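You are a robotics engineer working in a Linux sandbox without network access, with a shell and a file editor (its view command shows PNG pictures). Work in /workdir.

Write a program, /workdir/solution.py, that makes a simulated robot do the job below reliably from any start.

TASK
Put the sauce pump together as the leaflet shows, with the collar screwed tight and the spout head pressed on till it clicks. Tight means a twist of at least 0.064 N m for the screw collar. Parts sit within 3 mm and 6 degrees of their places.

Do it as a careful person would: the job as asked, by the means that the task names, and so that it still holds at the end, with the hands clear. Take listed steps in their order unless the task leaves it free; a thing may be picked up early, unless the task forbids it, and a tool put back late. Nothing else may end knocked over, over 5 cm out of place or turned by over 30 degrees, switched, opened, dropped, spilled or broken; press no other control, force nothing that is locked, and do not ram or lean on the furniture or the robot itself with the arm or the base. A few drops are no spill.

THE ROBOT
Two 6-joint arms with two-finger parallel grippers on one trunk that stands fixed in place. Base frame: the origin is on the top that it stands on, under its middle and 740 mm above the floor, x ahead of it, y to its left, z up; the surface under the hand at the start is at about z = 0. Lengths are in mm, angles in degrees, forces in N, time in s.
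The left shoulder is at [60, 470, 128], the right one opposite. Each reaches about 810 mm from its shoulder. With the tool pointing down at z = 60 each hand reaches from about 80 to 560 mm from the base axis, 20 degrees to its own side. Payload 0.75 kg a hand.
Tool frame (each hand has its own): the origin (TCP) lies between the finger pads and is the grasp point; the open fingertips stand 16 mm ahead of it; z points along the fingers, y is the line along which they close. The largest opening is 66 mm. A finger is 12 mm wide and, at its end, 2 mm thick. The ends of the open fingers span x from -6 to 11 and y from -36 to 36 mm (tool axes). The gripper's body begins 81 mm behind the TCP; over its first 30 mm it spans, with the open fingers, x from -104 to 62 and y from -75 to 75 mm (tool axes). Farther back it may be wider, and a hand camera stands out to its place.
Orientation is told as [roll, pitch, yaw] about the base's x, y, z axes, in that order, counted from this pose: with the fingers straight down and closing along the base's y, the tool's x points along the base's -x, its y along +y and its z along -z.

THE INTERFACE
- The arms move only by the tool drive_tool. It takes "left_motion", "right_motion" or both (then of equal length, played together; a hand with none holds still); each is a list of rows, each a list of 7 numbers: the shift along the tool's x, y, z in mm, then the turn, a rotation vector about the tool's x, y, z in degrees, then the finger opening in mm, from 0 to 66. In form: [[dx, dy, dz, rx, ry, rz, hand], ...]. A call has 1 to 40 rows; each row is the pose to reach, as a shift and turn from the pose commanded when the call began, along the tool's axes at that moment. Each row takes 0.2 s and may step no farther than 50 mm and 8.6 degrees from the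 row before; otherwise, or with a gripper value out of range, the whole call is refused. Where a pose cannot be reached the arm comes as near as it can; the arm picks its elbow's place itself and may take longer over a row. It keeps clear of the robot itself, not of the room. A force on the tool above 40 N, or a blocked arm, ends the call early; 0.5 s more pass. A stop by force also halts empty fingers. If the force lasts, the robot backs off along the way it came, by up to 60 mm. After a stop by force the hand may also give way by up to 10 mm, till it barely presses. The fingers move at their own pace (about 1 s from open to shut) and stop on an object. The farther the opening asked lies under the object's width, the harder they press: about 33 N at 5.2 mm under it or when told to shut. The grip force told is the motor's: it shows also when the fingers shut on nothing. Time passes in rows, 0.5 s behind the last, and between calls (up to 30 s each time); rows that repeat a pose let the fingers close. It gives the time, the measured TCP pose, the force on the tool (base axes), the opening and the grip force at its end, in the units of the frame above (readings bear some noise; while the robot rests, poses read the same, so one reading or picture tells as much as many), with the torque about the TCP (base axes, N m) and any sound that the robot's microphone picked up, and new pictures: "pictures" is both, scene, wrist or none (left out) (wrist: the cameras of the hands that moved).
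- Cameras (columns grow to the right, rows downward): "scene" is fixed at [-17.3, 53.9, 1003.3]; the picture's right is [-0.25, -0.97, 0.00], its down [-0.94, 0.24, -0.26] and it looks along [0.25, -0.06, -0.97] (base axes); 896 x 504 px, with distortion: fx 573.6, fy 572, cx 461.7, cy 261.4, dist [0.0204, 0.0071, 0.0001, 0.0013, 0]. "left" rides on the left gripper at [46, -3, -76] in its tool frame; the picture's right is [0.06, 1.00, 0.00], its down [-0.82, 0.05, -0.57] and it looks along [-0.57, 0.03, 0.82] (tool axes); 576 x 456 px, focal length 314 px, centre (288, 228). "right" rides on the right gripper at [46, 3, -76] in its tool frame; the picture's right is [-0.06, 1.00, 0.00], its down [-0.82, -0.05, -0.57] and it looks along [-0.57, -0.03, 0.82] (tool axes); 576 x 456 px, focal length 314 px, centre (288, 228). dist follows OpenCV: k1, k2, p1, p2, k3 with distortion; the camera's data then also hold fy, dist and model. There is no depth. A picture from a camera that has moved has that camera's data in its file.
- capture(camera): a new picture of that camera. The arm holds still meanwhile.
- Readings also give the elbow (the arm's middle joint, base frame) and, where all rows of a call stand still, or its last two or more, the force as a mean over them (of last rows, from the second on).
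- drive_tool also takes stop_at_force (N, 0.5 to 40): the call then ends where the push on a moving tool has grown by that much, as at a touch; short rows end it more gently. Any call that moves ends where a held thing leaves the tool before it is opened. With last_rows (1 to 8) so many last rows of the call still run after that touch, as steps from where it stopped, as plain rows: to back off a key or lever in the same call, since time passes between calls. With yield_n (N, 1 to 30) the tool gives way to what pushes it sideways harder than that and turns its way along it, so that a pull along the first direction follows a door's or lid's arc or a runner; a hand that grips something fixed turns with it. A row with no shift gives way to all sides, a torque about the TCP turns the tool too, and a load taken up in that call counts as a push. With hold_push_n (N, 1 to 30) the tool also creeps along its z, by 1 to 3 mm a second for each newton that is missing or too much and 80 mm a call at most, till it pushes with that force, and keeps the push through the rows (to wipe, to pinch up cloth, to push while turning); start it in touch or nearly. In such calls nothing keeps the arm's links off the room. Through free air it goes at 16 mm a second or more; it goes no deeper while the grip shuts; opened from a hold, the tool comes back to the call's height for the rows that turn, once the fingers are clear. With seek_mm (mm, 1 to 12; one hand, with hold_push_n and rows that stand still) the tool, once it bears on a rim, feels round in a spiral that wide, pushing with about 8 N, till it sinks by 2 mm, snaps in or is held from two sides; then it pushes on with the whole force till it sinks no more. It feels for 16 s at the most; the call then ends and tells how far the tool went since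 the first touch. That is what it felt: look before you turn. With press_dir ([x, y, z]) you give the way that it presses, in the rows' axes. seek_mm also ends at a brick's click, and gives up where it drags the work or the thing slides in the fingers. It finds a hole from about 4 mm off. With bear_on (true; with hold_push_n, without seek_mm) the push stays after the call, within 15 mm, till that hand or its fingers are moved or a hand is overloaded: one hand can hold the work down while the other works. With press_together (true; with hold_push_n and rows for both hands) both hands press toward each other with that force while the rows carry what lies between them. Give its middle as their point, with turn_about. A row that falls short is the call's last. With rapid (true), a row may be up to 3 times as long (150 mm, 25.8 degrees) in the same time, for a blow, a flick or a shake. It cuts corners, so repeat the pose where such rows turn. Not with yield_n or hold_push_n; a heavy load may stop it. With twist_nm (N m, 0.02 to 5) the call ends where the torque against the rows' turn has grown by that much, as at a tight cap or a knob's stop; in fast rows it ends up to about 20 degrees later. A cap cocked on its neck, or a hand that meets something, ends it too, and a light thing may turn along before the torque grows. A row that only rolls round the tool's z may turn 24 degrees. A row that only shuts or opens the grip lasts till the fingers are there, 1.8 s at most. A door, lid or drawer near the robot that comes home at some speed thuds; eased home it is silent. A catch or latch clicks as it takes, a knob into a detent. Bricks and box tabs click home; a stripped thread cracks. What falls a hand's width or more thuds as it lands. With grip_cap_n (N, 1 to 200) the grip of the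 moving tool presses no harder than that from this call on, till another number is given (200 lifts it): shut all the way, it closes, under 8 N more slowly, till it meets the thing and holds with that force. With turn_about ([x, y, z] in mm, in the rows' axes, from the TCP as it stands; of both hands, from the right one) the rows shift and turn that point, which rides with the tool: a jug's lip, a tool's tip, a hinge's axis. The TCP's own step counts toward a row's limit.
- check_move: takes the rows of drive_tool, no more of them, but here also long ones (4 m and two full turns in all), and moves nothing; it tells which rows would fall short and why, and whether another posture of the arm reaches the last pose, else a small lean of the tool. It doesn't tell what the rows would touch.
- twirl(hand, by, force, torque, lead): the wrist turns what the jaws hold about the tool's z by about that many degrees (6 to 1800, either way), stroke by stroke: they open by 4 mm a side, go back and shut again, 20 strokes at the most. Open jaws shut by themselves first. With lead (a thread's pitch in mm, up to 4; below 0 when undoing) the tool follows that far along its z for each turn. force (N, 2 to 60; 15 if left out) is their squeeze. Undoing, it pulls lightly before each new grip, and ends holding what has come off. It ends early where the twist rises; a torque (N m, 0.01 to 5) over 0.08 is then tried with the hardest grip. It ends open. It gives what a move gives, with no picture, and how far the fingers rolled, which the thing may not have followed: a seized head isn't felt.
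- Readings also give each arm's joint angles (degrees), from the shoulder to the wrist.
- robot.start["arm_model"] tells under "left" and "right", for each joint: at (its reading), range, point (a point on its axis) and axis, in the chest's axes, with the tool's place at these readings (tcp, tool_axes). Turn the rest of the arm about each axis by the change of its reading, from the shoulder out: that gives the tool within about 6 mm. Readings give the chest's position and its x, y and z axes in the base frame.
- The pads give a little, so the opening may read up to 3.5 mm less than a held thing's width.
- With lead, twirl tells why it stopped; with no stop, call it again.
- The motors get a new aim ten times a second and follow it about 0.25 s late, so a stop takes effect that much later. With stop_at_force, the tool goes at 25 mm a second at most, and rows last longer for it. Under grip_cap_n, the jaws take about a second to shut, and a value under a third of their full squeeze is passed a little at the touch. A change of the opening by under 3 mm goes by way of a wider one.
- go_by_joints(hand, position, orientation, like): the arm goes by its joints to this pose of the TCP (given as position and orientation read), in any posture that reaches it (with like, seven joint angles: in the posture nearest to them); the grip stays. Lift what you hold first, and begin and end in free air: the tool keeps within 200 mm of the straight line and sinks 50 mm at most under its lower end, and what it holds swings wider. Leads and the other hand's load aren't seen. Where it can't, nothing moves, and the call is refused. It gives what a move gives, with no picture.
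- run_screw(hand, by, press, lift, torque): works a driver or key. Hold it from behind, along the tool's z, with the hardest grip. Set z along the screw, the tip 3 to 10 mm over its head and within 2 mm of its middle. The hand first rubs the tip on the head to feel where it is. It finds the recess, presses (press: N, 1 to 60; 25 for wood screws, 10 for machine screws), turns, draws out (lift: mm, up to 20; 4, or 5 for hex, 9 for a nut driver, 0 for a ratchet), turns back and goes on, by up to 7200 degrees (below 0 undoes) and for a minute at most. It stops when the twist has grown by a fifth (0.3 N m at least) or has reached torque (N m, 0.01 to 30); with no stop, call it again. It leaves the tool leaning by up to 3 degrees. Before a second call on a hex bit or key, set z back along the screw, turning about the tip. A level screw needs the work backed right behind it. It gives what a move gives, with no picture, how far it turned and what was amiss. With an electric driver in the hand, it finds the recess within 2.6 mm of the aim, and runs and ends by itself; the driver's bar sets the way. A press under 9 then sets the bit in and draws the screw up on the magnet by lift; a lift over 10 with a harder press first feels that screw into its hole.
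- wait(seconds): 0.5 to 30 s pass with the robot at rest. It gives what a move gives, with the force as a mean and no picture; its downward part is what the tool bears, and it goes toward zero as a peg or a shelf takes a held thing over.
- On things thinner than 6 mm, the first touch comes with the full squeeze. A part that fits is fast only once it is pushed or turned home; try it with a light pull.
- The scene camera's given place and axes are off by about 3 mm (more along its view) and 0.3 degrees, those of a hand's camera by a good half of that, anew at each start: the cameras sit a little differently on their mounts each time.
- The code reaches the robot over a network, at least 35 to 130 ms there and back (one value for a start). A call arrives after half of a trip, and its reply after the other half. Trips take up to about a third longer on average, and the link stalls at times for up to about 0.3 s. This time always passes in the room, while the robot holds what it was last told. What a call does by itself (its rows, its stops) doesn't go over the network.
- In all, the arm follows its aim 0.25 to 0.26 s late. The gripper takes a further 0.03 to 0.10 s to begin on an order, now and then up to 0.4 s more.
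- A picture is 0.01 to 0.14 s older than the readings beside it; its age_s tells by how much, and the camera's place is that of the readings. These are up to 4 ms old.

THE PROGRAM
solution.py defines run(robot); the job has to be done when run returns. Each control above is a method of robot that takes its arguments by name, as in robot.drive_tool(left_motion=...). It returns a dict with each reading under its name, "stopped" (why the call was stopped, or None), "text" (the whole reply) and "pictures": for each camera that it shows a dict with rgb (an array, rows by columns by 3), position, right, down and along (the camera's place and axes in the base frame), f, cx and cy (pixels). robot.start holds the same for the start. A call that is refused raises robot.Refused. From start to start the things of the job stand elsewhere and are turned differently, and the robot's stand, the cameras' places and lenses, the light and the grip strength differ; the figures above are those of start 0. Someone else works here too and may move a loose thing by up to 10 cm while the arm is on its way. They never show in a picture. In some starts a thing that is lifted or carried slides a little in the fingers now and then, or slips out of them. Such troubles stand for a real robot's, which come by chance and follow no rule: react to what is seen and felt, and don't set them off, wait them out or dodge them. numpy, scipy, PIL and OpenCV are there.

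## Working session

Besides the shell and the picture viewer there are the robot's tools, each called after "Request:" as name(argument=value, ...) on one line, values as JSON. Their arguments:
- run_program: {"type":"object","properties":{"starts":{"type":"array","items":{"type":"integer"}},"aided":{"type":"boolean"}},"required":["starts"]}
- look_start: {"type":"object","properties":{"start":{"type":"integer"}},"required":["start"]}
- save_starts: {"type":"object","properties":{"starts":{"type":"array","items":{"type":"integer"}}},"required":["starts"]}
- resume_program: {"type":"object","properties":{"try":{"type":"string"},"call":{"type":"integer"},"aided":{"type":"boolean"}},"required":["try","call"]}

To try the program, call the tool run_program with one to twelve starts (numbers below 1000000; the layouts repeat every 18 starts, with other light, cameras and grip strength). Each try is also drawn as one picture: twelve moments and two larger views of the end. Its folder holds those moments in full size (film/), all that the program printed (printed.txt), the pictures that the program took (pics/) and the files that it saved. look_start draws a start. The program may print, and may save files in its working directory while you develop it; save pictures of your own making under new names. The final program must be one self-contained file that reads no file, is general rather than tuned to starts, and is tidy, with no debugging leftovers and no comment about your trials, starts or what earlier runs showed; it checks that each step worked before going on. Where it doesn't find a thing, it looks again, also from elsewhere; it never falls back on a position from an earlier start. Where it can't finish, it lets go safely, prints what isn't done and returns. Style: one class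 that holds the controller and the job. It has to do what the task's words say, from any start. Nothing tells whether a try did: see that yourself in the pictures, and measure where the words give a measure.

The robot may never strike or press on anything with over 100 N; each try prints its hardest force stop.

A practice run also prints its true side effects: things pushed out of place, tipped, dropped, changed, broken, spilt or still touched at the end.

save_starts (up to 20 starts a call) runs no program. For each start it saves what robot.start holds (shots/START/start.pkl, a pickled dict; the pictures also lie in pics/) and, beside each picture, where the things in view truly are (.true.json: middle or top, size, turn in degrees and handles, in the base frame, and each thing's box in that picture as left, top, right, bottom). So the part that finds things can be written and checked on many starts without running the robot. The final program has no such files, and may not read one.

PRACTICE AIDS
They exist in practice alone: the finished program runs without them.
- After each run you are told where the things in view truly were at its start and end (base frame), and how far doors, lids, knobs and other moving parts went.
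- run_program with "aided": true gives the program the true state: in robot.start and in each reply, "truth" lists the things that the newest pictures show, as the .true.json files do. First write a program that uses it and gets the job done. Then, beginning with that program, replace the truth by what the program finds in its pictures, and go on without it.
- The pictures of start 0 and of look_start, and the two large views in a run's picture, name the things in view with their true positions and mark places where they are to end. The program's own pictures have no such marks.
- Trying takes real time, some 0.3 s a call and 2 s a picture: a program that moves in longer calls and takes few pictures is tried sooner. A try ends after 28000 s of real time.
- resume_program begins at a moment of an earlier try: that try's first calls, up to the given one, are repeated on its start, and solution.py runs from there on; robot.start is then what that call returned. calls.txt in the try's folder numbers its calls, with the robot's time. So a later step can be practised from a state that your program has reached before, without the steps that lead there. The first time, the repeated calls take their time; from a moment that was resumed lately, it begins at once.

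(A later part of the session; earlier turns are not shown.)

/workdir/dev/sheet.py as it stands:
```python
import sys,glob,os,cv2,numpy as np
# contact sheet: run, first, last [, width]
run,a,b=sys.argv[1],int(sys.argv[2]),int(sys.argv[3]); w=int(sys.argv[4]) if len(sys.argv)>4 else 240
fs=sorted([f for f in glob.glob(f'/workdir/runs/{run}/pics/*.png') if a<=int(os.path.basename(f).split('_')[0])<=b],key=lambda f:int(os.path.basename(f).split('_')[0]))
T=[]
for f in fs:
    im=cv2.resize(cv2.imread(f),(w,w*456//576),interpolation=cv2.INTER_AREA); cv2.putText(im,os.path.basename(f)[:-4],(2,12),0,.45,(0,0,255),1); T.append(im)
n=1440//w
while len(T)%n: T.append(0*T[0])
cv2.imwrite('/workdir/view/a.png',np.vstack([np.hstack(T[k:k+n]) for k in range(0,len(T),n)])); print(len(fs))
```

Request:
run_program(starts=[124,125,126,127,128,129,130,131,132,133,134,135])

```text
start 124: the program ran to its end; ended at 1014 s after 570 calls; force stops 0; side effects: none; picture: runs/036_start124/film.png
truly, at the start (base frame, mm): sauce jar middle [281.0, 119.0, 43.0], turned -91.0 degrees; pump lid middle [290.0, 325.0, 19.0], turned -4.0 degrees; pump barrel middle [465.0, -226.0, 51.0], turned 3.0 degrees; valve ball middle [201.0, -104.0, 12.0], turned 99.0 degrees; pump spring middle [387.0, 178.0, 18.0], turned -79.0 degrees; plunger middle [449.0, -31.0, 43.0], turned 68.0 degrees; screw collar middle [104.0, -146.0, 9.0], turned 16.0 degrees; spout head middle [408.0, 49.0, 17.0], turned -60.0 degrees; green parts tray middle [300.0, -120.0, 8.0], turned -90.0 degrees; sauce pump leaflet middle [600.0, 100.0, 133.0], turned -90.0 degrees; green lid tray middle [290.0, 325.0, 5.0], turned -94.0 degrees; glass cloth middle [578.0, -256.0, 27.0], its own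 corners [[540.0, -300.0, 1.0], [548.0, -385.0, 6.0], [612.0, -285.0, 1.0], [522.0, -140.0, 11.0]], 17% lying open
truly, at the end (base frame, mm): sauce jar middle [283.0, 117.0, 43.0], turned -92.0 degrees; pump lid middle [283.0, 117.0, 92.0], turned -93.0 degrees; pump barrel middle [283.0, 117.0, 75.0], turned -6.0 degrees; plunger middle [283.0, 116.0, 131.0], turned 117.0 degrees; screw collar middle [283.0, 117.0, 122.0], turned -6.0 degrees; spout head middle [256.0, 117.0, 176.0], turned -92.0 degrees; teal t-shirt middle [382.0, 583.0, 44.0], its own corners (two of the hem, then the upper outer ends) [[288.0, 575.0, 3.0], [392.0, 601.0, 2.0], [301.0, 454.0, 12.0], [313.0, 642.0, 1.0]], the middle of its top edge [492.0, 551.0, 5.0], 12% lying open; green lid tray middle [290.0, 325.0, 5.0], turned -94.0 degrees; detergent capsule middle [121.0, -722.0, 296.0], turned 180.0 degrees; glass cloth middle [578.0, -256.0, 27.0], its own corners [[540.0, -300.0, 1.0], [548.0, -385.0, 6.0], [612.0, -285.0, 1.0], [522.0, -140.0, 11.0]], 17% lying open; green parts tray middle [300.0, -120.0, 8.0], turned -90.0 degrees; box of nitrile gloves middle [480.0, -800.0, 241.0], turned 90.0 degrees
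Setback: the collar wasn't where it had been.
The pump is put together.

start 125: the program ran to its end; ended at 1093 s after 594 calls; force stops 0; side effects: none; picture: runs/036_start125/film.png
truly, at the start (base frame, mm): sauce jar middle [186.0, 112.0, 43.0], turned -16.0 degrees; pump lid middle [237.0, 337.0, 19.0], turned 1.0 degrees; pump barrel middle [48.0, -253.0, 51.0], turned 49.0 degrees; valve ball middle [50.0, 80.0, 8.0], turned 156.0 degrees; pump spring middle [208.0, -104.0, 22.0], turned 8.0 degrees; plunger middle [182.0, -62.0, 47.0], turned -92.0 degrees; screw collar middle [204.0, -270.0, 9.0], turned 141.0 degrees; spout head middle [335.0, -199.0, 21.0], turned 66.0 degrees; teal t-shirt middle [282.0, 583.0, 44.0], its own corners (two of the hem, then the upper outer ends) [[188.0, 575.0, 3.0], [292.0, 601.0, 2.0], [201.0, 454.0, 12.0], [213.0, 642.0, 1.0]], the middle of its top edge [392.0, 551.0, 5.0], 12% lying open; glass cloth middle [477.0, -257.0, 27.0], its own corners [[439.0, -300.0, 1.0], [448.0, -386.0, 6.0], [512.0, -285.0, 1.0], [422.0, -140.0, 11.0]], 17% lying open; green lid tray middle [237.0, 337.0, 5.0], turned -89.0 degrees; sauce pump leaflet middle [503.0, 111.0, 133.0], turned -88.0 degrees; box of nitrile gloves middle [380.0, -800.0, 241.0], turned 90.0 degrees; green parts tray middle [200.0, -120.0, 8.0], turned -90.0 degrees; box of nitrile gloves middle [520.0, -800.0, 241.0], turned 90.0 degrees
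truly, at the end (base frame, mm): sauce jar middle [187.0, 111.0, 43.0], turned -17.0 degrees; pump lid middle [188.0, 111.0, 92.0], turned -18.0 degrees; pump barrel middle [188.0, 111.0, 75.0], turned 69.0 degrees; plunger middle [188.0, 111.0, 131.0], turned -114.0 degrees; screw collar middle [188.0, 111.0, 122.0], turned -174.0 degrees; spout head middle [180.0, 85.0, 176.0], turned -18.0 degrees; teal t-shirt middle [282.0, 583.0, 44.0], its own corners (two of the hem, then the upper outer ends) [[188.0, 575.0, 3.0], [292.0, 601.0, 2.0], [201.0, 454.0, 12.0], [213.0, 642.0, 1.0]], the middle of its top edge [392.0, 551.0, 5.0], 12% lying open; green lid tray middle [237.0, 337.0, 5.0], turned -89.0 degrees; glass cloth middle [477.0, -257.0, 27.0], its own corners [[439.0, -300.0, 1.0], [448.0, -386.0, 6.0], [512.0, -285.0, 1.0], [422.0, -140.0, 11.0]], 17% lying open; box of nitrile gloves middle [380.0, -800.0, 241.0], turned 90.0 degrees; detergent capsule middle [21.0, -722.0, 296.0], turned 180.0 degrees; box of nitrile gloves middle [520.0, -800.0, 241.0], turned 90.0 degrees; green parts tray middle [200.0, -120.0, 8.0], turned -90.0 degrees; sauce pump leaflet middle [503.0, 111.0, 133.0], turned -88.0 degrees
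Setback: stopped in row 9 (right hand): the held thing left the tool; the commanded pose is now the measured one.
The pump is put together.

start 126: the program ran to its end; ended at 1054 s after 580 calls; force stops 0; side effects: none; picture: runs/036_start126/film.png
truly, at the start (base frame, mm): sauce jar middle [347.0, 107.0, 43.0], turned 130.0 degrees; pump lid middle [322.0, 346.0, 19.0], turned -1.0 degrees; pump barrel middle [316.0, -279.0, 51.0], turned 141.0 degrees; valve ball middle [177.0, -253.0, 8.0], turned -19.0 degrees; pump spring middle [249.0, -113.0, 22.0], turned 57.0 degrees; plunger middle [128.0, -187.0, 43.0], turned 37.0 degrees; screw collar middle [197.0, 155.0, 9.0], turned -71.0 degrees; spout head middle [431.0, -167.0, 17.0], turned -70.0 degrees; green parts tray middle [300.0, -120.0, 8.0], turned -90.0 degrees; sauce pump leaflet middle [600.0, 100.0, 133.0], turned -90.0 degrees; green lid tray middle [336.0, 340.0, 5.0], turned -91.0 degrees; glass cloth middle [577.0, -257.0, 27.0], its own corners [[539.0, -300.0, 1.0], [548.0, -386.0, 6.0], [612.0, -285.0, 1.0], [522.0, -140.0, 11.0]], 17% lying open
truly, at the end (base frame, mm): sauce jar middle [348.0, 107.0, 43.0], turned 130.0 degrees; pump lid middle [349.0, 107.0, 92.0], turned -50.0 degrees; pump barrel middle [349.0, 107.0, 75.0], turned 127.0 degrees; plunger middle [349.0, 107.0, 131.0], turned 25.0 degrees; screw collar middle [349.0, 107.0, 122.0], turned -106.0 degrees; spout head middle [370.0, 124.0, 176.0], turned 130.0 degrees; teal t-shirt middle [382.0, 583.0, 44.0], its own corners (two of the hem, then the upper outer ends) [[288.0, 575.0, 3.0], [392.0, 601.0, 2.0], [301.0, 454.0, 12.0], [313.0, 642.0, 1.0]], the middle of its top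 edge [492.0, 551.0, 5.0], 12% lying open; green lid tray middle [336.0, 340.0, 5.0], turned -91.0 degrees; glass cloth middle [577.0, -257.0, 27.0], its own corners [[539.0, -300.0, 1.0], [548.0, -386.0, 6.0], [612.0, -285.0, 1.0], [522.0, -140.0, 11.0]], 17% lying open; green parts tray middle [300.0, -120.0, 8.0], turned -90.0 degrees
The pump is put together.

start 127: the program ran to its end; ended at 1082 s after 576 calls; force stops 0; side effects: none; picture: runs/036_start127/film.png
truly, at the start (base frame, mm): sauce jar middle [185.0, 103.0, 43.0], turned -94.0 degrees; pump lid middle [226.0, 318.0, 19.0], turned -21.0 degrees; pump barrel middle [74.0, -273.0, 51.0], turned -108.0 degrees; valve ball middle [135.0, -38.0, 18.0], turned -109.0 degrees; pump spring middle [171.0, -252.0, 18.0], turned -98.0 degrees; plunger middle [304.0, 103.0, 43.0], turned 149.0 degrees; screw collar middle [232.0, -160.0, 13.0], turned 75.0 degrees; spout head middle [320.0, -173.0, 17.0], turned -63.0 degrees; teal t-shirt middle [282.0, 583.0, 44.0], its own corners (two of the hem, then the upper outer ends) [[188.0, 575.0, 3.0], [292.0, 601.0, 2.0], [201.0, 454.0, 12.0], [213.0, 642.0, 1.0]], the middle of its top edge [392.0, 551.0, 5.0], 12% lying open; box of nitrile gloves middle [380.0, -800.0, 241.0], turned 90.0 degrees; box of nitrile gloves middle [520.0, -800.0, 241.0], turned 90.0 degrees; glass cloth middle [478.0, -256.0, 27.0], its own corners [[440.0, -300.0, 1.0], [448.0, -386.0, 6.0], [512.0, -285.0, 1.0], [422.0, -140.0, 11.0]], 17% lying open; green lid tray middle [200.0, 320.0, 5.0], turned -90.0 degrees; detergent capsule middle [21.0, -722.0, 296.0], turned 180.0 degrees; sauce pump leaflet middle [505.0, 121.0, 133.0], turned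 -89.0 degrees; sealed bin liner carton middle [400.0, -810.0, 24.0], turned -179.0 degrees
truly, at the end (base frame, mm): sauce jar middle [185.0, 103.0, 43.0], turned -94.0 degrees; pump lid middle [185.0, 104.0, 92.0], turned -95.0 degrees; pump barrel middle [185.0, 104.0, 75.0], turned 82.0 degrees; plunger middle [184.0, 103.0, 131.0], turned 83.0 degrees; screw collar middle [185.0, 104.0, 122.0], turned -40.0 degrees; spout head middle [157.0, 105.0, 176.0], turned -94.0 degrees; teal t-shirt middle [282.0, 583.0, 44.0], its own corners (two of the hem, then the upper outer ends) [[188.0, 575.0, 3.0], [292.0, 601.0, 2.0], [201.0, 454.0, 12.0], [213.0, 642.0, 1.0]], the middle of its top edge [392.0, 551.0, 5.0], 12% lying open; green lid tray middle [200.0, 320.0, 5.0], turned -90.0 degrees; glass cloth middle [478.0, -256.0, 27.0], its own corners [[440.0, -300.0, 1.0], [448.0, -386.0, 6.0], [512.0, -285.0, 1.0], [422.0, -140.0, 11.0]], 17% lying open; box of nitrile gloves middle [380.0, -800.0, 241.0], turned 90.0 degrees; detergent capsule middle [21.0, -722.0, 296.0], turned 180.0 degrees; sauce pump leaflet middle [505.0, 121.0, 133.0], turned -89.0 degrees; box of nitrile gloves middle [520.0, -800.0, 241.0], turned 90.0 degrees; green parts tray middle [173.0, -128.0, 8.0], turned -108.0 degrees
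Setback: the collar wasn't where it had been.
The pump is put together.

start 128: the program ran to its end; ended at 1102 s after 615 calls; force stops 0; side effects: none; picture: runs/036_start128/film.png
truly, at the start (base frame, mm): sauce jar middle [298.0, 62.0, 43.0], turned 0.0 degrees; pump lid middle [273.0, 268.0, 19.0], turned 6.0 degrees; pump barrel middle [225.0, -194.0, 55.0], turned -130.0 degrees; valve ball middle [379.0, -315.0, 8.0], turned 74.0 degrees; pump spring middle [431.0, -241.0, 18.0], turned -178.0 degrees; plunger middle [-33.0, -139.0, 43.0], turned 52.0 degrees; screw collar middle [234.0, -317.0, 9.0], turned -28.0 degrees; spout head middle [393.0, -98.0, 17.0], turned 15.0 degrees; teal t-shirt middle [332.0, 533.0, 44.0], its own corners (two of the hem, then the upper outer ends) [[238.0, 525.0, 3.0], [342.0, 551.0, 2.0], [251.0, 404.0, 12.0], [263.0, 592.0, 1.0]], the middle of its top edge [442.0, 501.0, 5.0], 12% lying open; glass cloth middle [528.0, -306.0, 27.0], its own corners [[490.0, -350.0, 1.0], [498.0, -435.0, 6.0], [562.0, -335.0, 1.0], [472.0, -190.0, 11.0]], 17% lying open; green lid tray middle [271.0, 285.0, 5.0], turned -94.0 degrees; green parts tray middle [250.0, -170.0, 8.0], turned -90.0 degrees
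truly, at the end (base frame, mm): sauce jar middle [298.0, 61.0, 43.0], turned 0.0 degrees; pump lid middle [299.0, 61.0, 92.0], turned 0.0 degrees; pump barrel middle [299.0, 61.0, 75.0], turned 176.0 degrees; plunger middle [299.0, 61.0, 131.0], turned -73.0 degrees; screw collar middle [299.0, 61.0, 122.0], turned -62.0 degrees; spout head middle [298.0, 33.0, 176.0], turned -1.0 degrees; teal t-shirt middle [332.0, 533.0, 44.0], its own corners (two of the hem, then the upper outer ends) [[238.0, 525.0, 3.0], [342.0, 551.0, 2.0], [251.0, 404.0, 12.0], [263.0, 592.0, 1.0]], the middle of its top edge [442.0, 501.0, 5.0], 12% lying open; green lid tray middle [271.0, 285.0, 5.0], turned -94.0 degrees; glass cloth middle [528.0, -306.0, 27.0], its own corners [[490.0, -350.0, 1.0], [498.0, -435.0, 6.0], [562.0, -335.0, 1.0], [472.0, -190.0, 11.0]], 17% lying open; green parts tray middle [250.0, -170.0, 8.0], turned -90.0 degrees; box of nitrile gloves middle [430.0, -850.0, 241.0], turned 90.0 degrees
The pump is put together.

start 129: the program ran to its end; ended at 994 s after 537 calls; force stops 0; side effects: none; picture: runs/036_start129/film.png
truly, at the start (base frame, mm): sauce jar middle [182.0, 89.0, 43.0], turned -102.0 degrees; pump lid middle [192.0, 311.0, 19.0], turned 3.0 degrees; pump barrel middle [340.0, 164.0, 51.0], turned -132.0 degrees; valve ball middle [123.0, -110.0, 12.0], turned 91.0 degrees; pump spring middle [280.0, -61.0, 22.0], turned 167.0 degrees; plunger middle [342.0, -211.0, 43.0], turned 116.0 degrees; screw collar middle [205.0, -243.0, 9.0], turned -140.0 degrees; spout head middle [317.0, 44.0, 17.0], turned -130.0 degrees; sauce pump leaflet middle [502.0, 119.0, 133.0], turned -87.0 degrees; green parts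 tray middle [200.0, -120.0, 8.0], turned -90.0 degrees; glass cloth middle [478.0, -256.0, 27.0], its own corners [[440.0, -300.0, 1.0], [448.0, -386.0, 6.0], [512.0, -285.0, 1.0], [422.0, -140.0, 11.0]], 17% lying open; green lid tray middle [192.0, 311.0, 5.0], turned -87.0 degrees
truly, at the end (base frame, mm): sauce jar middle [183.0, 89.0, 43.0], turned -103.0 degrees; pump lid middle [183.0, 88.0, 92.0], turned -104.0 degrees; pump barrel middle [183.0, 88.0, 75.0], turned 163.0 degrees; plunger middle [182.0, 88.0, 131.0], turned 10.0 degrees; screw collar middle [183.0, 88.0, 122.0], turned 23.0 degrees; spout head middle [156.0, 95.0, 176.0], turned -104.0 degrees; teal t-shirt middle [282.0, 583.0, 44.0], its own corners (two of the hem, then the upper outer ends) [[188.0, 575.0, 3.0], [292.0, 601.0, 2.0], [201.0, 454.0, 12.0], [213.0, 642.0, 1.0]], the middle of its top edge [392.0, 551.0, 5.0], 12% lying open; green lid tray middle [192.0, 311.0, 5.0], turned -87.0 degrees; glass cloth middle [478.0, -256.0, 27.0], its own corners [[440.0, -300.0, 1.0], [448.0, -386.0, 6.0], [512.0, -285.0, 1.0], [422.0, -140.0, 11.0]], 17% lying open; sauce pump leaflet middle [502.0, 119.0, 133.0], turned -87.0 degrees; green parts tray middle [201.0, -120.0, 8.0], turned -90.0 degrees
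The pump is put together.

start 130: the program ran to its end; ended at 1048 s after 595 calls; force stops 0; side effects: none; picture: runs/036_start130/film.png
truly, at the start (base frame, mm): sauce jar middle [315.0, 164.0, 43.0], turned -180.0 degrees; pump lid middle [270.0, 340.0, 19.0], turned 2.0 degrees; pump barrel middle [385.0, 40.0, 51.0], turned -68.0 degrees; valve ball middle [441.0, 11.0, 8.0], turned 176.0 degrees; pump spring middle [70.0, -73.0, 18.0], turned -112.0 degrees; plunger middle [484.0, -208.0, 43.0], turned -73.0 degrees; screw collar middle [290.0, 69.0, 9.0], turned -177.0 degrees; spout head middle [86.0, -227.0, 17.0], turned -5.0 degrees; green parts tray middle [300.0, -120.0, 8.0], turned -90.0 degrees; green lid tray middle [270.0, 340.0, 5.0], turned -88.0 degrees; sauce pump leaflet middle [600.0, 100.0, 133.0], turned -90.0 degrees; glass cloth middle [577.0, -257.0, 27.0], its own corners [[539.0, -300.0, 1.0], [548.0, -386.0, 6.0], [612.0, -285.0, 1.0], [522.0, -140.0, 11.0]], 17% lying open; teal t-shirt middle [382.0, 583.0, 44.0], its own corners (two of the hem, then the upper outer ends) [[288.0, 575.0, 3.0], [392.0, 601.0, 2.0], [301.0, 454.0, 12.0], [313.0, 642.0, 1.0]], the middle of its top edge [492.0, 551.0, 5.0], 12% lying open
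truly, at the end (base frame, mm): sauce jar middle [316.0, 164.0, 43.0], turned 180.0 degrees; pump lid middle [317.0, 164.0, 92.0], turned -1.0 degrees; pump barrel middle [317.0, 164.0, 75.0], turned -4.0 degrees; plunger middle [317.0, 165.0, 131.0], turned 10.0 degrees; screw collar middle [317.0, 164.0, 122.0], turned -99.0 degrees; spout head middle [317.0, 192.0, 176.0], turned 180.0 degrees; teal t-shirt middle [382.0, 583.0, 44.0], its own corners (two of the hem, then the upper outer ends) [[288.0, 575.0, 3.0], [392.0, 601.0, 2.0], [301.0, 454.0, 12.0], [313.0, 642.0, 1.0]], the middle of its top edge [492.0, 551.0, 5.0], 12% lying open; green lid tray middle [270.0, 340.0, 5.0], turned -88.0 degrees; detergent capsule middle [121.0, -722.0, 296.0], turned 180.0 degrees; box of nitrile gloves middle [480.0, -800.0, 241.0], turned 90.0 degrees; glass cloth middle [577.0, -257.0, 27.0], its own corners [[539.0, -300.0, 1.0], [548.0, -386.0, 6.0], [612.0, -285.0, 1.0], [522.0, -140.0, 11.0]], 17% lying open; green parts tray middle [300.0, -120.0, 8.0], turned -90.0 degrees; detergent capsule middle [-33.0, -722.0, 296.0], turned -179.0 degrees
Setback: the collar wasn't where it had been.
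The pump is put together.

start 131: the program ran to its end; ended at 1114 s after 598 calls; force stops 0; side effects: none; picture: runs/036_start131/film.png
truly, at the start (base frame, mm): sauce jar middle [292.0, 97.0, 43.0], turned 7.0 degrees; pump lid middle [273.0, 322.0, 19.0], turned 1.0 degrees; pump barrel middle [457.0, -120.0, 51.0], turned 19.0 degrees; valve ball middle [114.0, -221.0, 8.0], turned -177.0 degrees; pump spring middle [395.0, -139.0, 22.0], turned 116.0 degrees; plunger middle [430.0, 56.0, 43.0], turned -103.0 degrees; screw collar middle [442.0, -258.0, 9.0], turned 53.0 degrees; spout head middle [220.0, -80.0, 21.0], turned -178.0 degrees; green parts tray middle [300.0, -120.0, 8.0], turned -90.0 degrees; glass cloth middle [577.0, -257.0, 27.0], its own corners [[539.0, -300.0, 1.0], [548.0, -386.0, 6.0], [612.0, -285.0, 1.0], [522.0, -140.0, 11.0]], 17% lying open; sauce pump leaflet middle [600.0, 100.0, 133.0], turned -90.0 degrees; green lid tray middle [273.0, 322.0, 5.0], turned -89.0 degrees
truly, at the end (base frame, mm): sauce jar middle [293.0, 94.0, 43.0], turned 5.0 degrees; pump lid middle [293.0, 94.0, 92.0], turned 5.0 degrees; pump barrel middle [293.0, 94.0, 75.0], turned 2.0 degrees; plunger middle [293.0, 94.0, 131.0], turned -161.0 degrees; screw collar middle [293.0, 94.0, 122.0], turned -4.0 degrees; spout head middle [295.0, 67.0, 176.0], turned 5.0 degrees; teal t-shirt middle [382.0, 583.0, 44.0], its own corners (two of the hem, then the upper outer ends) [[288.0, 575.0, 3.0], [392.0, 601.0, 2.0], [301.0, 454.0, 12.0], [313.0, 642.0, 1.0]], the middle of its top edge [492.0, 551.0, 5.0], 12% lying open; green lid tray middle [273.0, 322.0, 5.0], turned -89.0 degrees; glass cloth middle [577.0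, -257.0, 27.0], its own corners [[539.0, -300.0, 1.0], [548.0, -386.0, 6.0], [612.0, -285.0, 1.0], [522.0, -140.0, 11.0]], 17% lying open; green parts tray middle [300.0, -120.0, 8.0], turned -90.0 degrees
The pump is put together.

start 132: the program ran to its end; ended at 1020 s after 594 calls; force stops 0; side effects: none; picture: runs/036_start132/film.png
truly, at the start (base frame, mm): sauce jar middle [366.0, 139.0, 43.0], turned -175.0 degrees; pump lid middle [291.0, 324.0, 19.0], turned 172.0 degrees; pump barrel middle [478.0, -222.0, 51.0], turned 112.0 degrees; valve ball middle [362.0, -204.0, 18.0], turned -176.0 degrees; pump spring middle [121.0, 127.0, 18.0], turned 18.0 degrees; plunger middle [211.0, 146.0, 43.0], turned -89.0 degrees; screw collar middle [385.0, 4.0, 9.0], turned -53.0 degrees; spout head middle [114.0, -172.0, 17.0], turned -6.0 degrees; green parts tray middle [300.0, -120.0, 8.0], turned -90.0 degrees; green lid tray middle [315.0, 327.0, 5.0], turned -89.0 degrees; sauce pump leaflet middle [600.0, 100.0, 133.0], turned -90.0 degrees; glass cloth middle [577.0, -257.0, 27.0], its own corners [[539.0, -300.0, 1.0], [548.0, -386.0, 6.0], [612.0, -285.0, 1.0], [522.0, -140.0, 11.0]], 17% lying open
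truly, at the end (base frame, mm): sauce jar middle [366.0, 139.0, 43.0], turned -175.0 degrees; pump lid middle [366.0, 139.0, 92.0], turned -175.0 degrees; pump barrel middle [366.0, 140.0, 75.0], turned -177.0 degrees; plunger middle [366.0, 140.0, 131.0], turned -146.0 degrees; screw collar middle [366.0, 140.0, 122.0], turned 8.0 degrees; spout head middle [363.0, 167.0, 176.0], turned -174.0 degrees; teal t-shirt middle [382.0, 583.0, 44.0], its own corners (two of the hem, then the upper outer ends) [[288.0, 575.0, 3.0], [392.0, 601.0, 2.0], [301.0, 454.0, 12.0], [313.0, 642.0, 1.0]], the middle of its top edge [492.0, 551.0, 5.0], 12% lying open; green lid tray middle [315.0, 327.0, 5.0], turned -89.0 degrees; detergent capsule middle [121.0, -722.0, 296.0], turned 180.0 degrees; glass cloth middle [577.0, -257.0, 27.0], its own corners [[539.0, -300.0, 1.0], [548.0, -386.0, 6.0], [612.0, -285.0, 1.0], [522.0, -140.0, 11.0]], 17% lying open; box of nitrile gloves middle [480.0, -800.0, 241.0], turned 90.0 degrees; green parts tray middle [300.0, -120.0, 8.0], turned -90.0 degrees; detergent capsule middle [-33.0, -722.0, 296.0], turned -179.0 degrees
The pump is put together.

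start 133: the program ran to its end; ended at 1122 s after 625 calls; force stops 0; side effects: none; picture: runs/036_start133/film.png
truly, at the start (base frame, mm): sauce jar middle [274.0, 117.0, 43.0], turned 88.0 degrees; pump lid middle [320.0, 327.0, 19.0], turned -4.0 degrees; pump barrel middle [127.0, -217.0, 51.0], turned -83.0 degrees; valve ball middle [376.0, 200.0, 8.0], turned -116.0 degrees; pump spring middle [280.0, -273.0, 18.0], turned 48.0 degrees; plunger middle [424.0, 115.0, 43.0], turned -136.0 degrees; screw collar middle [303.0, -64.0, 13.0], turned -86.0 degrees; spout head middle [400.0, -270.0, 17.0], turned 80.0 degrees; green parts tray middle [300.0, -120.0, 8.0], turned -90.0 degrees; sauce pump leaflet middle [614.0, 105.0, 133.0], turned -90.0 degrees; glass cloth middle [578.0, -256.0, 27.0], its own corners [[540.0, -300.0, 1.0], [548.0, -385.0, 6.0], [612.0, -285.0, 1.0], [522.0, -140.0, 11.0]], 17% lying open; green lid tray middle [320.0, 327.0, 5.0], turned -94.0 degrees
truly, at the end (base frame, mm): sauce jar middle [274.0, 117.0, 43.0], turned 88.0 degrees; pump lid middle [274.0, 117.0, 92.0], turned -93.0 degrees; pump barrel middle [274.0, 117.0, 75.0], turned -96.0 degrees; plunger middle [273.0, 117.0, 131.0], turned -171.0 degrees; screw collar middle [274.0, 117.0, 122.0], turned -152.0 degrees; spout head middle [301.0, 115.0, 178.0], turned 88.0 degrees; teal t-shirt middle [382.0, 583.0, 44.0], its own corners (two of the hem, then the upper outer ends) [[288.0, 575.0, 3.0], [392.0, 601.0, 2.0], [301.0, 454.0, 12.0], [313.0, 642.0, 1.0]], the middle of its top edge [492.0, 551.0, 5.0], 12% lying open; green lid tray middle [320.0, 327.0, 5.0], turned -94.0 degrees; detergent capsule middle [121.0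, -722.0, 296.0], turned 180.0 degrees; glass cloth middle [578.0, -256.0, 27.0], its own corners [[540.0, -300.0, 1.0], [548.0, -385.0, 6.0], [612.0, -285.0, 1.0], [522.0, -140.0, 11.0]], 17% lying open; green parts tray middle [300.0, -120.0, 8.0], turned -90.0 degrees
The pump is put together.

start 134: the program ran to its end; ended at 1154 s after 682 calls; force stops 0; side effects: none; picture: runs/036_start134/film.png
truly, at the start (base frame, mm): sauce jar middle [348.0, 77.0, 43.0], turned 161.0 degrees; pump lid middle [322.0, 320.0, 19.0], turned -2.0 degrees; pump barrel middle [313.0, -132.0, 55.0], turned -57.0 degrees; valve ball middle [246.0, 241.0, 18.0], turned -80.0 degrees; pump spring middle [83.0, -73.0, 18.0], turned -18.0 degrees; plunger middle [323.0, -268.0, 43.0], turned -174.0 degrees; screw collar middle [493.0, -170.0, 9.0], turned -103.0 degrees; spout head middle [159.0, -202.0, 17.0], turned -179.0 degrees; green parts tray middle [300.0, -120.0, 8.0], turned -90.0 degrees; sauce pump leaflet middle [600.0, 100.0, 133.0], turned -90.0 degrees; green lid tray middle [322.0, 320.0, 5.0], turned -92.0 degrees; glass cloth middle [577.0, -257.0, 27.0], its own corners [[539.0, -300.0, 1.0], [548.0, -386.0, 6.0], [612.0, -285.0, 1.0], [522.0, -140.0, 11.0]], 17% lying open
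truly, at the end (base frame, mm): sauce jar middle [349.0, 76.0, 43.0], turned 161.0 degrees; pump lid middle [349.0, 76.0, 92.0], turned -19.0 degrees; pump barrel middle [349.0, 76.0, 75.0], turned -113.0 degrees; plunger middle [349.0, 75.0, 131.0], turned -166.0 degrees; screw collar middle [349.0, 76.0, 122.0], turned -137.0 degrees; spout head middle [360.0, 101.0, 176.0], turned 157.0 degrees; green lid tray middle [322.0, 320.0, 5.0], turned -92.0 degrees; detergent capsule middle [121.0, -722.0, 296.0], turned 180.0 degrees; glass cloth middle [577.0, -257.0, 27.0], its own corners [[539.0, -300.0, 1.0], [548.0, -386.0, 6.0], [612.0, -285.0, 1.0], [522.0, -140.0, 11.0]], 17% lying open; green parts tray middle [300.0, -120.0, 8.0], turned -90.0 degrees; detergent capsule middle [-33.0, -722.0, 296.0], turned -179.0 degrees
Setback: the spring slid in the fingers.
The pump is put together.

start 135: the program ran to its end; ended at 3836 s after 869 calls; force stops 0; side effects: none; picture: runs/036_start135/film.png
truly, at the start (base frame, mm): sauce jar middle [317.0, 17.0, 43.0], turned 138.0 degrees; pump lid middle [227.0, 232.0, 19.0], turned 3.0 degrees; pump barrel middle [361.0, -181.0, 55.0], turned -131.0 degrees; valve ball middle [144.0, -137.0, 18.0], turned 37.0 degrees; pump spring middle [242.0, -121.0, 18.0], turned -119.0 degrees; plunger middle [178.0, -261.0, 47.0], turned -144.0 degrees; screw collar middle [69.0, -328.0, 9.0], turned 146.0 degrees; spout head middle [359.0, -327.0, 17.0], turned -174.0 degrees; teal t-shirt middle [332.0, 483.0, 44.0], its own corners (two of the hem, then the upper outer ends) [[238.0, 475.0, 3.0], [342.0, 501.0, 2.0], [251.0, 354.0, 12.0], [263.0, 542.0, 1.0]], the middle of its top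 edge [442.0, 451.0, 5.0], 12% lying open; glass cloth middle [528.0, -356.0, 27.0], its own corners [[490.0, -400.0, 1.0], [498.0, -485.0, 6.0], [562.0, -385.0, 1.0], [472.0, -240.0, 11.0]], 17% lying open; green parts tray middle [250.0, -220.0, 8.0], turned -90.0 degrees; green lid tray middle [227.0, 232.0, 5.0], turned -87.0 degrees
truly, at the end (base frame, mm): sauce jar middle [317.0, 17.0, 43.0], turned 138.0 degrees; pump lid middle [302.0, 22.0, 100.0], turned -41.0 degrees; pump barrel middle [361.0, -181.0, 55.0], turned -131.0 degrees; valve ball middle [144.0, -137.0, 18.0], turned 37.0 degrees; pump spring middle [242.0, -121.0, 18.0], turned -119.0 degrees; plunger middle [178.0, -261.0, 47.0], turned -144.0 degrees; screw collar middle [69.0, -328.0, 9.0], turned 146.0 degrees; spout head middle [359.0, -327.0, 17.0], turned -174.0 degrees; teal t-shirt middle [332.0, 483.0, 44.0], its own corners (two of the hem, then the upper outer ends) [[238.0, 475.0, 3.0], [342.0, 501.0, 2.0], [251.0, 354.0, 12.0], [263.0, 542.0, 1.0]], the middle of its top edge [442.0, 451.0, 5.0], 12% lying open; glass cloth middle [528.0, -356.0, 27.0], its own corners [[490.0, -400.0, 1.0], [498.0, -485.0, 6.0], [562.0, -385.0, 1.0], [472.0, -240.0, 11.0]], 17% lying open; green parts tray middle [250.0, -220.0, 8.0], turned -90.0 degrees; green lid tray middle [227.0, 232.0, 5.0], turned -87.0 degrees; detergent capsule middle [71.0, -822.0, 296.0], turned 180.0 degrees
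Setback: stopped in row 11 (left hand): the held thing left the tool; the commanded pose is now the measured one.
Setback: the lid wasn't found.
Setback: it found no way there; nothing moved.
Setback: the lid wasn't found.
Setback: the lid wasn't found.
Setback: the lid wasn't found.
Setback: the lid wasn't found.
Setback: the lid wasn't found.
Setback: the lid wasn't found.
Not fitted: lid, barrel, ball, spring, plunger, collar, head
```

```bash
cd /workdir; tail -32 runs/036_start133/calls.txt | tr '\n' ';'; echo; ls runs/036_start133/pics | grep png | tail -8 | tr '\n' ' '; echo; for f in runs/0[23]*/dev.txt; do grep -h "press_home\|DONE head" $f | cut -c1-170 | sed 's/  */ /g' | tr '\n' ' ' | grep press_home | sed "s|^|$(dirname $f | cut -c6-) |"; done | cut -c1-260
```

```text
594 1072.2 s drive_tool;595 1074.6 s drive_tool;596 1076.7 s drive_tool;597 1078.9 s drive_tool;598 1081.3 s drive_tool;599 1083.5 s drive_tool;600 1084.4 s drive_tool;601 1085.4 s drive_tool;602 1086.4 s drive_tool;603 1087.3 s drive_tool;604 1088.3 s drive_tool;605 1089.3 s drive_tool;606 1090.4 s drive_tool;607 1091.4 s drive_tool;608 1092.3 s drive_tool;609 1093.3 s drive_tool;610 1094.3 s drive_tool;611 1095.2 s drive_tool;612 1096.2 s drive_tool;613 1097.2 s drive_tool;614 1098.1 s drive_tool;615 1099.3 s drive_tool;616 1100.5 s drive_tool;617 1101.7 s drive_tool;618 1102.4 s drive_tool;619 1104.2 s drive_tool;620 1106.6 s drive_tool;621 1110.4 s drive_tool;622 1111.2 s drive_tool;623 1116.1 s drive_tool;624 1116.8 s drive_tool;625 1122.1 s drive_tool;
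630_left.png 633_left.png 638_left.png 641_left.png 644_left.png 648_left.png 676_left.png 678_left.png 
026_start9 204 press_home snap [-1. -1.7 0.8] F[ 1.6 4.5 15.1] gap32.7 211 DONE head:[336.0, 35.0, 176.0] z[159.0, 193.0] yaw136.0 tilt1 snap 
027_start0 549 press_home snap [-0.9 1.2 1.2] F[ 1.8 -2.8 14. ] gap32.2 556 DONE head:[368.0, 127.0, 176.0] z[159.0, 193.0] yaw130.0 tilt1 snap 
027_start12 552 press_home snap [0.1 1.9 2.5] F[ 1.2 -3.8 8.9] gap32.5 559 DONE head:[182.0, 82.0, 177.0] z[160.0, 194.0] yaw-53.0 tilt1 snap 
027_start15 735 press_home snap [0.1 1.3 1.4] F[-0.6 0.9 6.1] gap32.3 742 DONE head:[155.0, 88.0, 176.0] z[159.0, 193.0] yaw-87.0 tilt1 snap 
027_start16 764 press_home snap [-1. 0.9 2.2] F[ 3. -4.3 8.4] gap32.6 771 DONE head:[254.0, 120.0, 177.0] z[161.0, 194.0] yaw-92.0 tilt1 snap 
027_start17 819 press_home snap [-0.2 1. 1.2] F[ 0.6 -2.1 7.8] gap32.5 826 DONE head:[179.0, 85.0, 176.0] z[160.0, 193.0] yaw-17.0 tilt0 snap 
027_start6 767 press_home snap [ 0.5 -0.6 0.8] F[ 3.7 -4.6 13.6] gap32.2 774 DONE head:[364.0, 166.0, 176.0] z[159.0, 193.0] yaw-175.0 tilt1 snap 
027_start9 588 press_home snap [-0.6 -1.2 2.8] F[-3.1 -4.9 2.1] gap32.3 614 press_home snap [-1.2 -0.3 1.5] F[ 3.8 -6.5 1.1] gap32.7 621 DONE head:[337.0, 38.0, 177.0] z[160.0, 194.0] yaw137.0 tilt1 snap 
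028_start12 543 press_home snap [-0.2 2.5 0.8] F[-0.3 -1.5 11.2] gap32.2 567 press_home snap [-2.4 -0.3 1.2] F[-2. 3.3 -1.9] gap32.5 574 DONE head:[181.0, 81.0, 176.0] z[159.0, 193.0] yaw-52.0 tilt1 snap 
028_start16 567 press_home snap [-0.4 -0.2 1. ] F[ 1.1 -1.8 11.7] gap32.6 574 DONE head:[254.0, 118.0, 176.0] z[159.0, 193.0] yaw-93.0 tilt0 snap 
028_start6 799 press_home snap [-0.2 0.9 0.8] F[ 0.9 -1.2 10.3] gap32.2 823 press_home snap [-0.8 -0. 0.7] F[ 6.8 -8.5 4.5] gap32.5 830 DONE head:[364.0, 167.0, 176.0] z[159.0, 194.0] yaw-175.0 tilt1 snap 
029_start11 527 press_home snap [0. 0.3 1.1] F[ 0.6 -1.7 15.7] gap32.5 534 DONE head:[166.0, 62.0, 176.0] z[159.0, 193.0] yaw-90.0 tilt0 snap 
030_start10 630 press_home snap [-0.2 0.7 0.7] F[ 2.1 -4.2 11.8] gap32.3 637 DONE head:[272.0, 114.0, 176.0] z[160.0, 193.0] yaw96.0 tilt0 snap 
030_start2 633 press_home snap [-0.9 1. 0.4] F[ 1.7 -4.2 11.3] gap32.3 640 DONE head:[299.0, 34.0, 176.0] z[158.0, 193.0] yaw-1.0 tilt1 snap 
030_start3 626 press_home snap [0.4 0.8 0.9] F[ 0.5 -0.1 14.5] gap32.5 633 DONE head:[158.0, 91.0, 176.0] z[159.0, 193.0] yaw-105.0 tilt0 snap 
030_start4 619 press_home snap [-0. -0. 2.1] F[ 0.6 -1.6 5.5] gap32.4 626 DONE head:[316.0, 192.0, 177.0] z[160.0, 194.0] yaw-180.0 tilt1 snap 
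031_start0 670 press_home snap [-1.1 1. 0.9] F[ 1.2 -1.7 9.4] gap32.2 677 DONE head:[370.0, 124.0, 176.0] z[159.0, 193.0] yaw130.0 tilt1 snap 
031_start14 655 press_home snap [-0.3 0.5 0.2] F[ 2.1 -3.4 7.6] gap32.5 662 DONE head:[288.0, 97.0, 176.0] z[159.0, 193.0] yaw83.0 tilt1 snap 
031_start16 641 press_home snap [-0.3 -0.1 1.2] F[-1.2 0.8 7.5] gap32.4 663 press_home snap [-0.3 1. 0.9] F[-2.1 3.2 4.8] gap32.4 670 DONE head:[255.0, 119.0, 176.0] z[159.0, 193.0] yaw-92.0 tilt1 snap 
031_start17 624 press_home snap [ 0.1 -0.2 0.9] F[-0.3 -1.2 11.9] gap32.5 631 DONE head:[179.0, 85.0, 176.0] z[160.0, 193.0] yaw-17.0 tilt1 snap 
031_start2 685 press_home snap [-0.9 1.3 0.3] F[ 0.6 -3.8 10.6] gap32.3 692 DONE head:[298.0, 34.0, 176.0] z[159.0, 193.0] yaw-2.0 tilt1 snap 
031_start28 1065 press_home snap [-0.3 0.7 1.2] F[-0.5 0.5 5.6] gap32.2 1072 DONE head:[273.0, 109.0, 176.0] z[159.0, 193.0] yaw97.0 tilt1 snap 
031_start31 688 press_home snap [-0.8 1.3 1. ] F[-0.4 -4.1 10.6] gap32.2 695 DONE head:[210.0, 99.0, 176.0] z[159.0, 193.0] yaw-98.0 tilt1 snap 
031_start5 625 press_home snap [-0.7 1.9 0.4] F[-1.7 1.4 12.2] gap32.5 650 press_home snap [-0.8 -1. 1. ] F[ 2.5 -5.8 1. ] gap32.5 657 DONE head:[295.0, 69.0, 176.0] z[159.0, 193.0] yaw7.0 tilt1 snap 
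031_start7 709 press_home snap [-0.1 0.2 1.4] F[ 0.2 -0.7 7.9] gap32.3 716 DONE head:[302.0, 115.0, 177.0] z[160.0, 194.0] yaw87.0 tilt0 snap 
031_start9 625 press_home snap [-1.2 1.5 2.2] F[-4. 6.8 2.6] gap32.7 632 DONE head:[337.0, 37.0, 177.0] z[160.0, 194.0] yaw137.0 tilt1 snap 
```

```bash
cd /workdir; python dev/sheet.py 036_start135 60 135 240; sed -n 60,100p runs/036_start135/calls.txt | tr '\n' ';'
```

```text
23
60 204.0 s drive_tool;61 204.8 s drive_tool;62 208.5 s drive_tool;63 210.6 s drive_tool;64 212.8 s drive_tool;65 213.6 s drive_tool;66 216.3 s drive_tool;67 217.1 s drive_tool;68 217.9 s drive_tool;69 219.4 s drive_tool;70 221.0 s drive_tool;71 221.8 s go_by_joints;72 225.4 s drive_tool;73 226.2 s drive_tool;74 230.9 s drive_tool;75 231.6 s drive_tool;76 237.7 s drive_tool;77 238.5 s drive_tool;78 242.6 s drive_tool;79 243.4 s drive_tool;80 247.3 s drive_tool;81 248.0 s drive_tool;82 256.9 s drive_tool;83 260.9 s drive_tool;84 261.7 s drive_tool;85 266.3 s drive_tool;86 267.1 s drive_tool;87 289.6 s drive_tool;88 290.3 s drive_tool;89 295.0 s drive_tool;90 295.8 s drive_tool;91 320.7 s drive_tool;92 321.5 s drive_tool;93 326.1 s drive_tool;94 326.9 s drive_tool;95 349.9 s drive_tool;96 350.7 s drive_tool;97 355.5 s drive_tool;98 356.2 s drive_tool;99 374.4 s drive_tool;100 376.6 s drive_tool;
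```

Request:
save_starts(starts=[133,135])

```text
shots/133: start.pkl, pics/000_scene.true.json, pics/000_right.true.json, pics/000_left.true.json
shots/135: start.pkl, pics/000_scene.true.json, pics/000_right.true.json, pics/000_left.true.json
```

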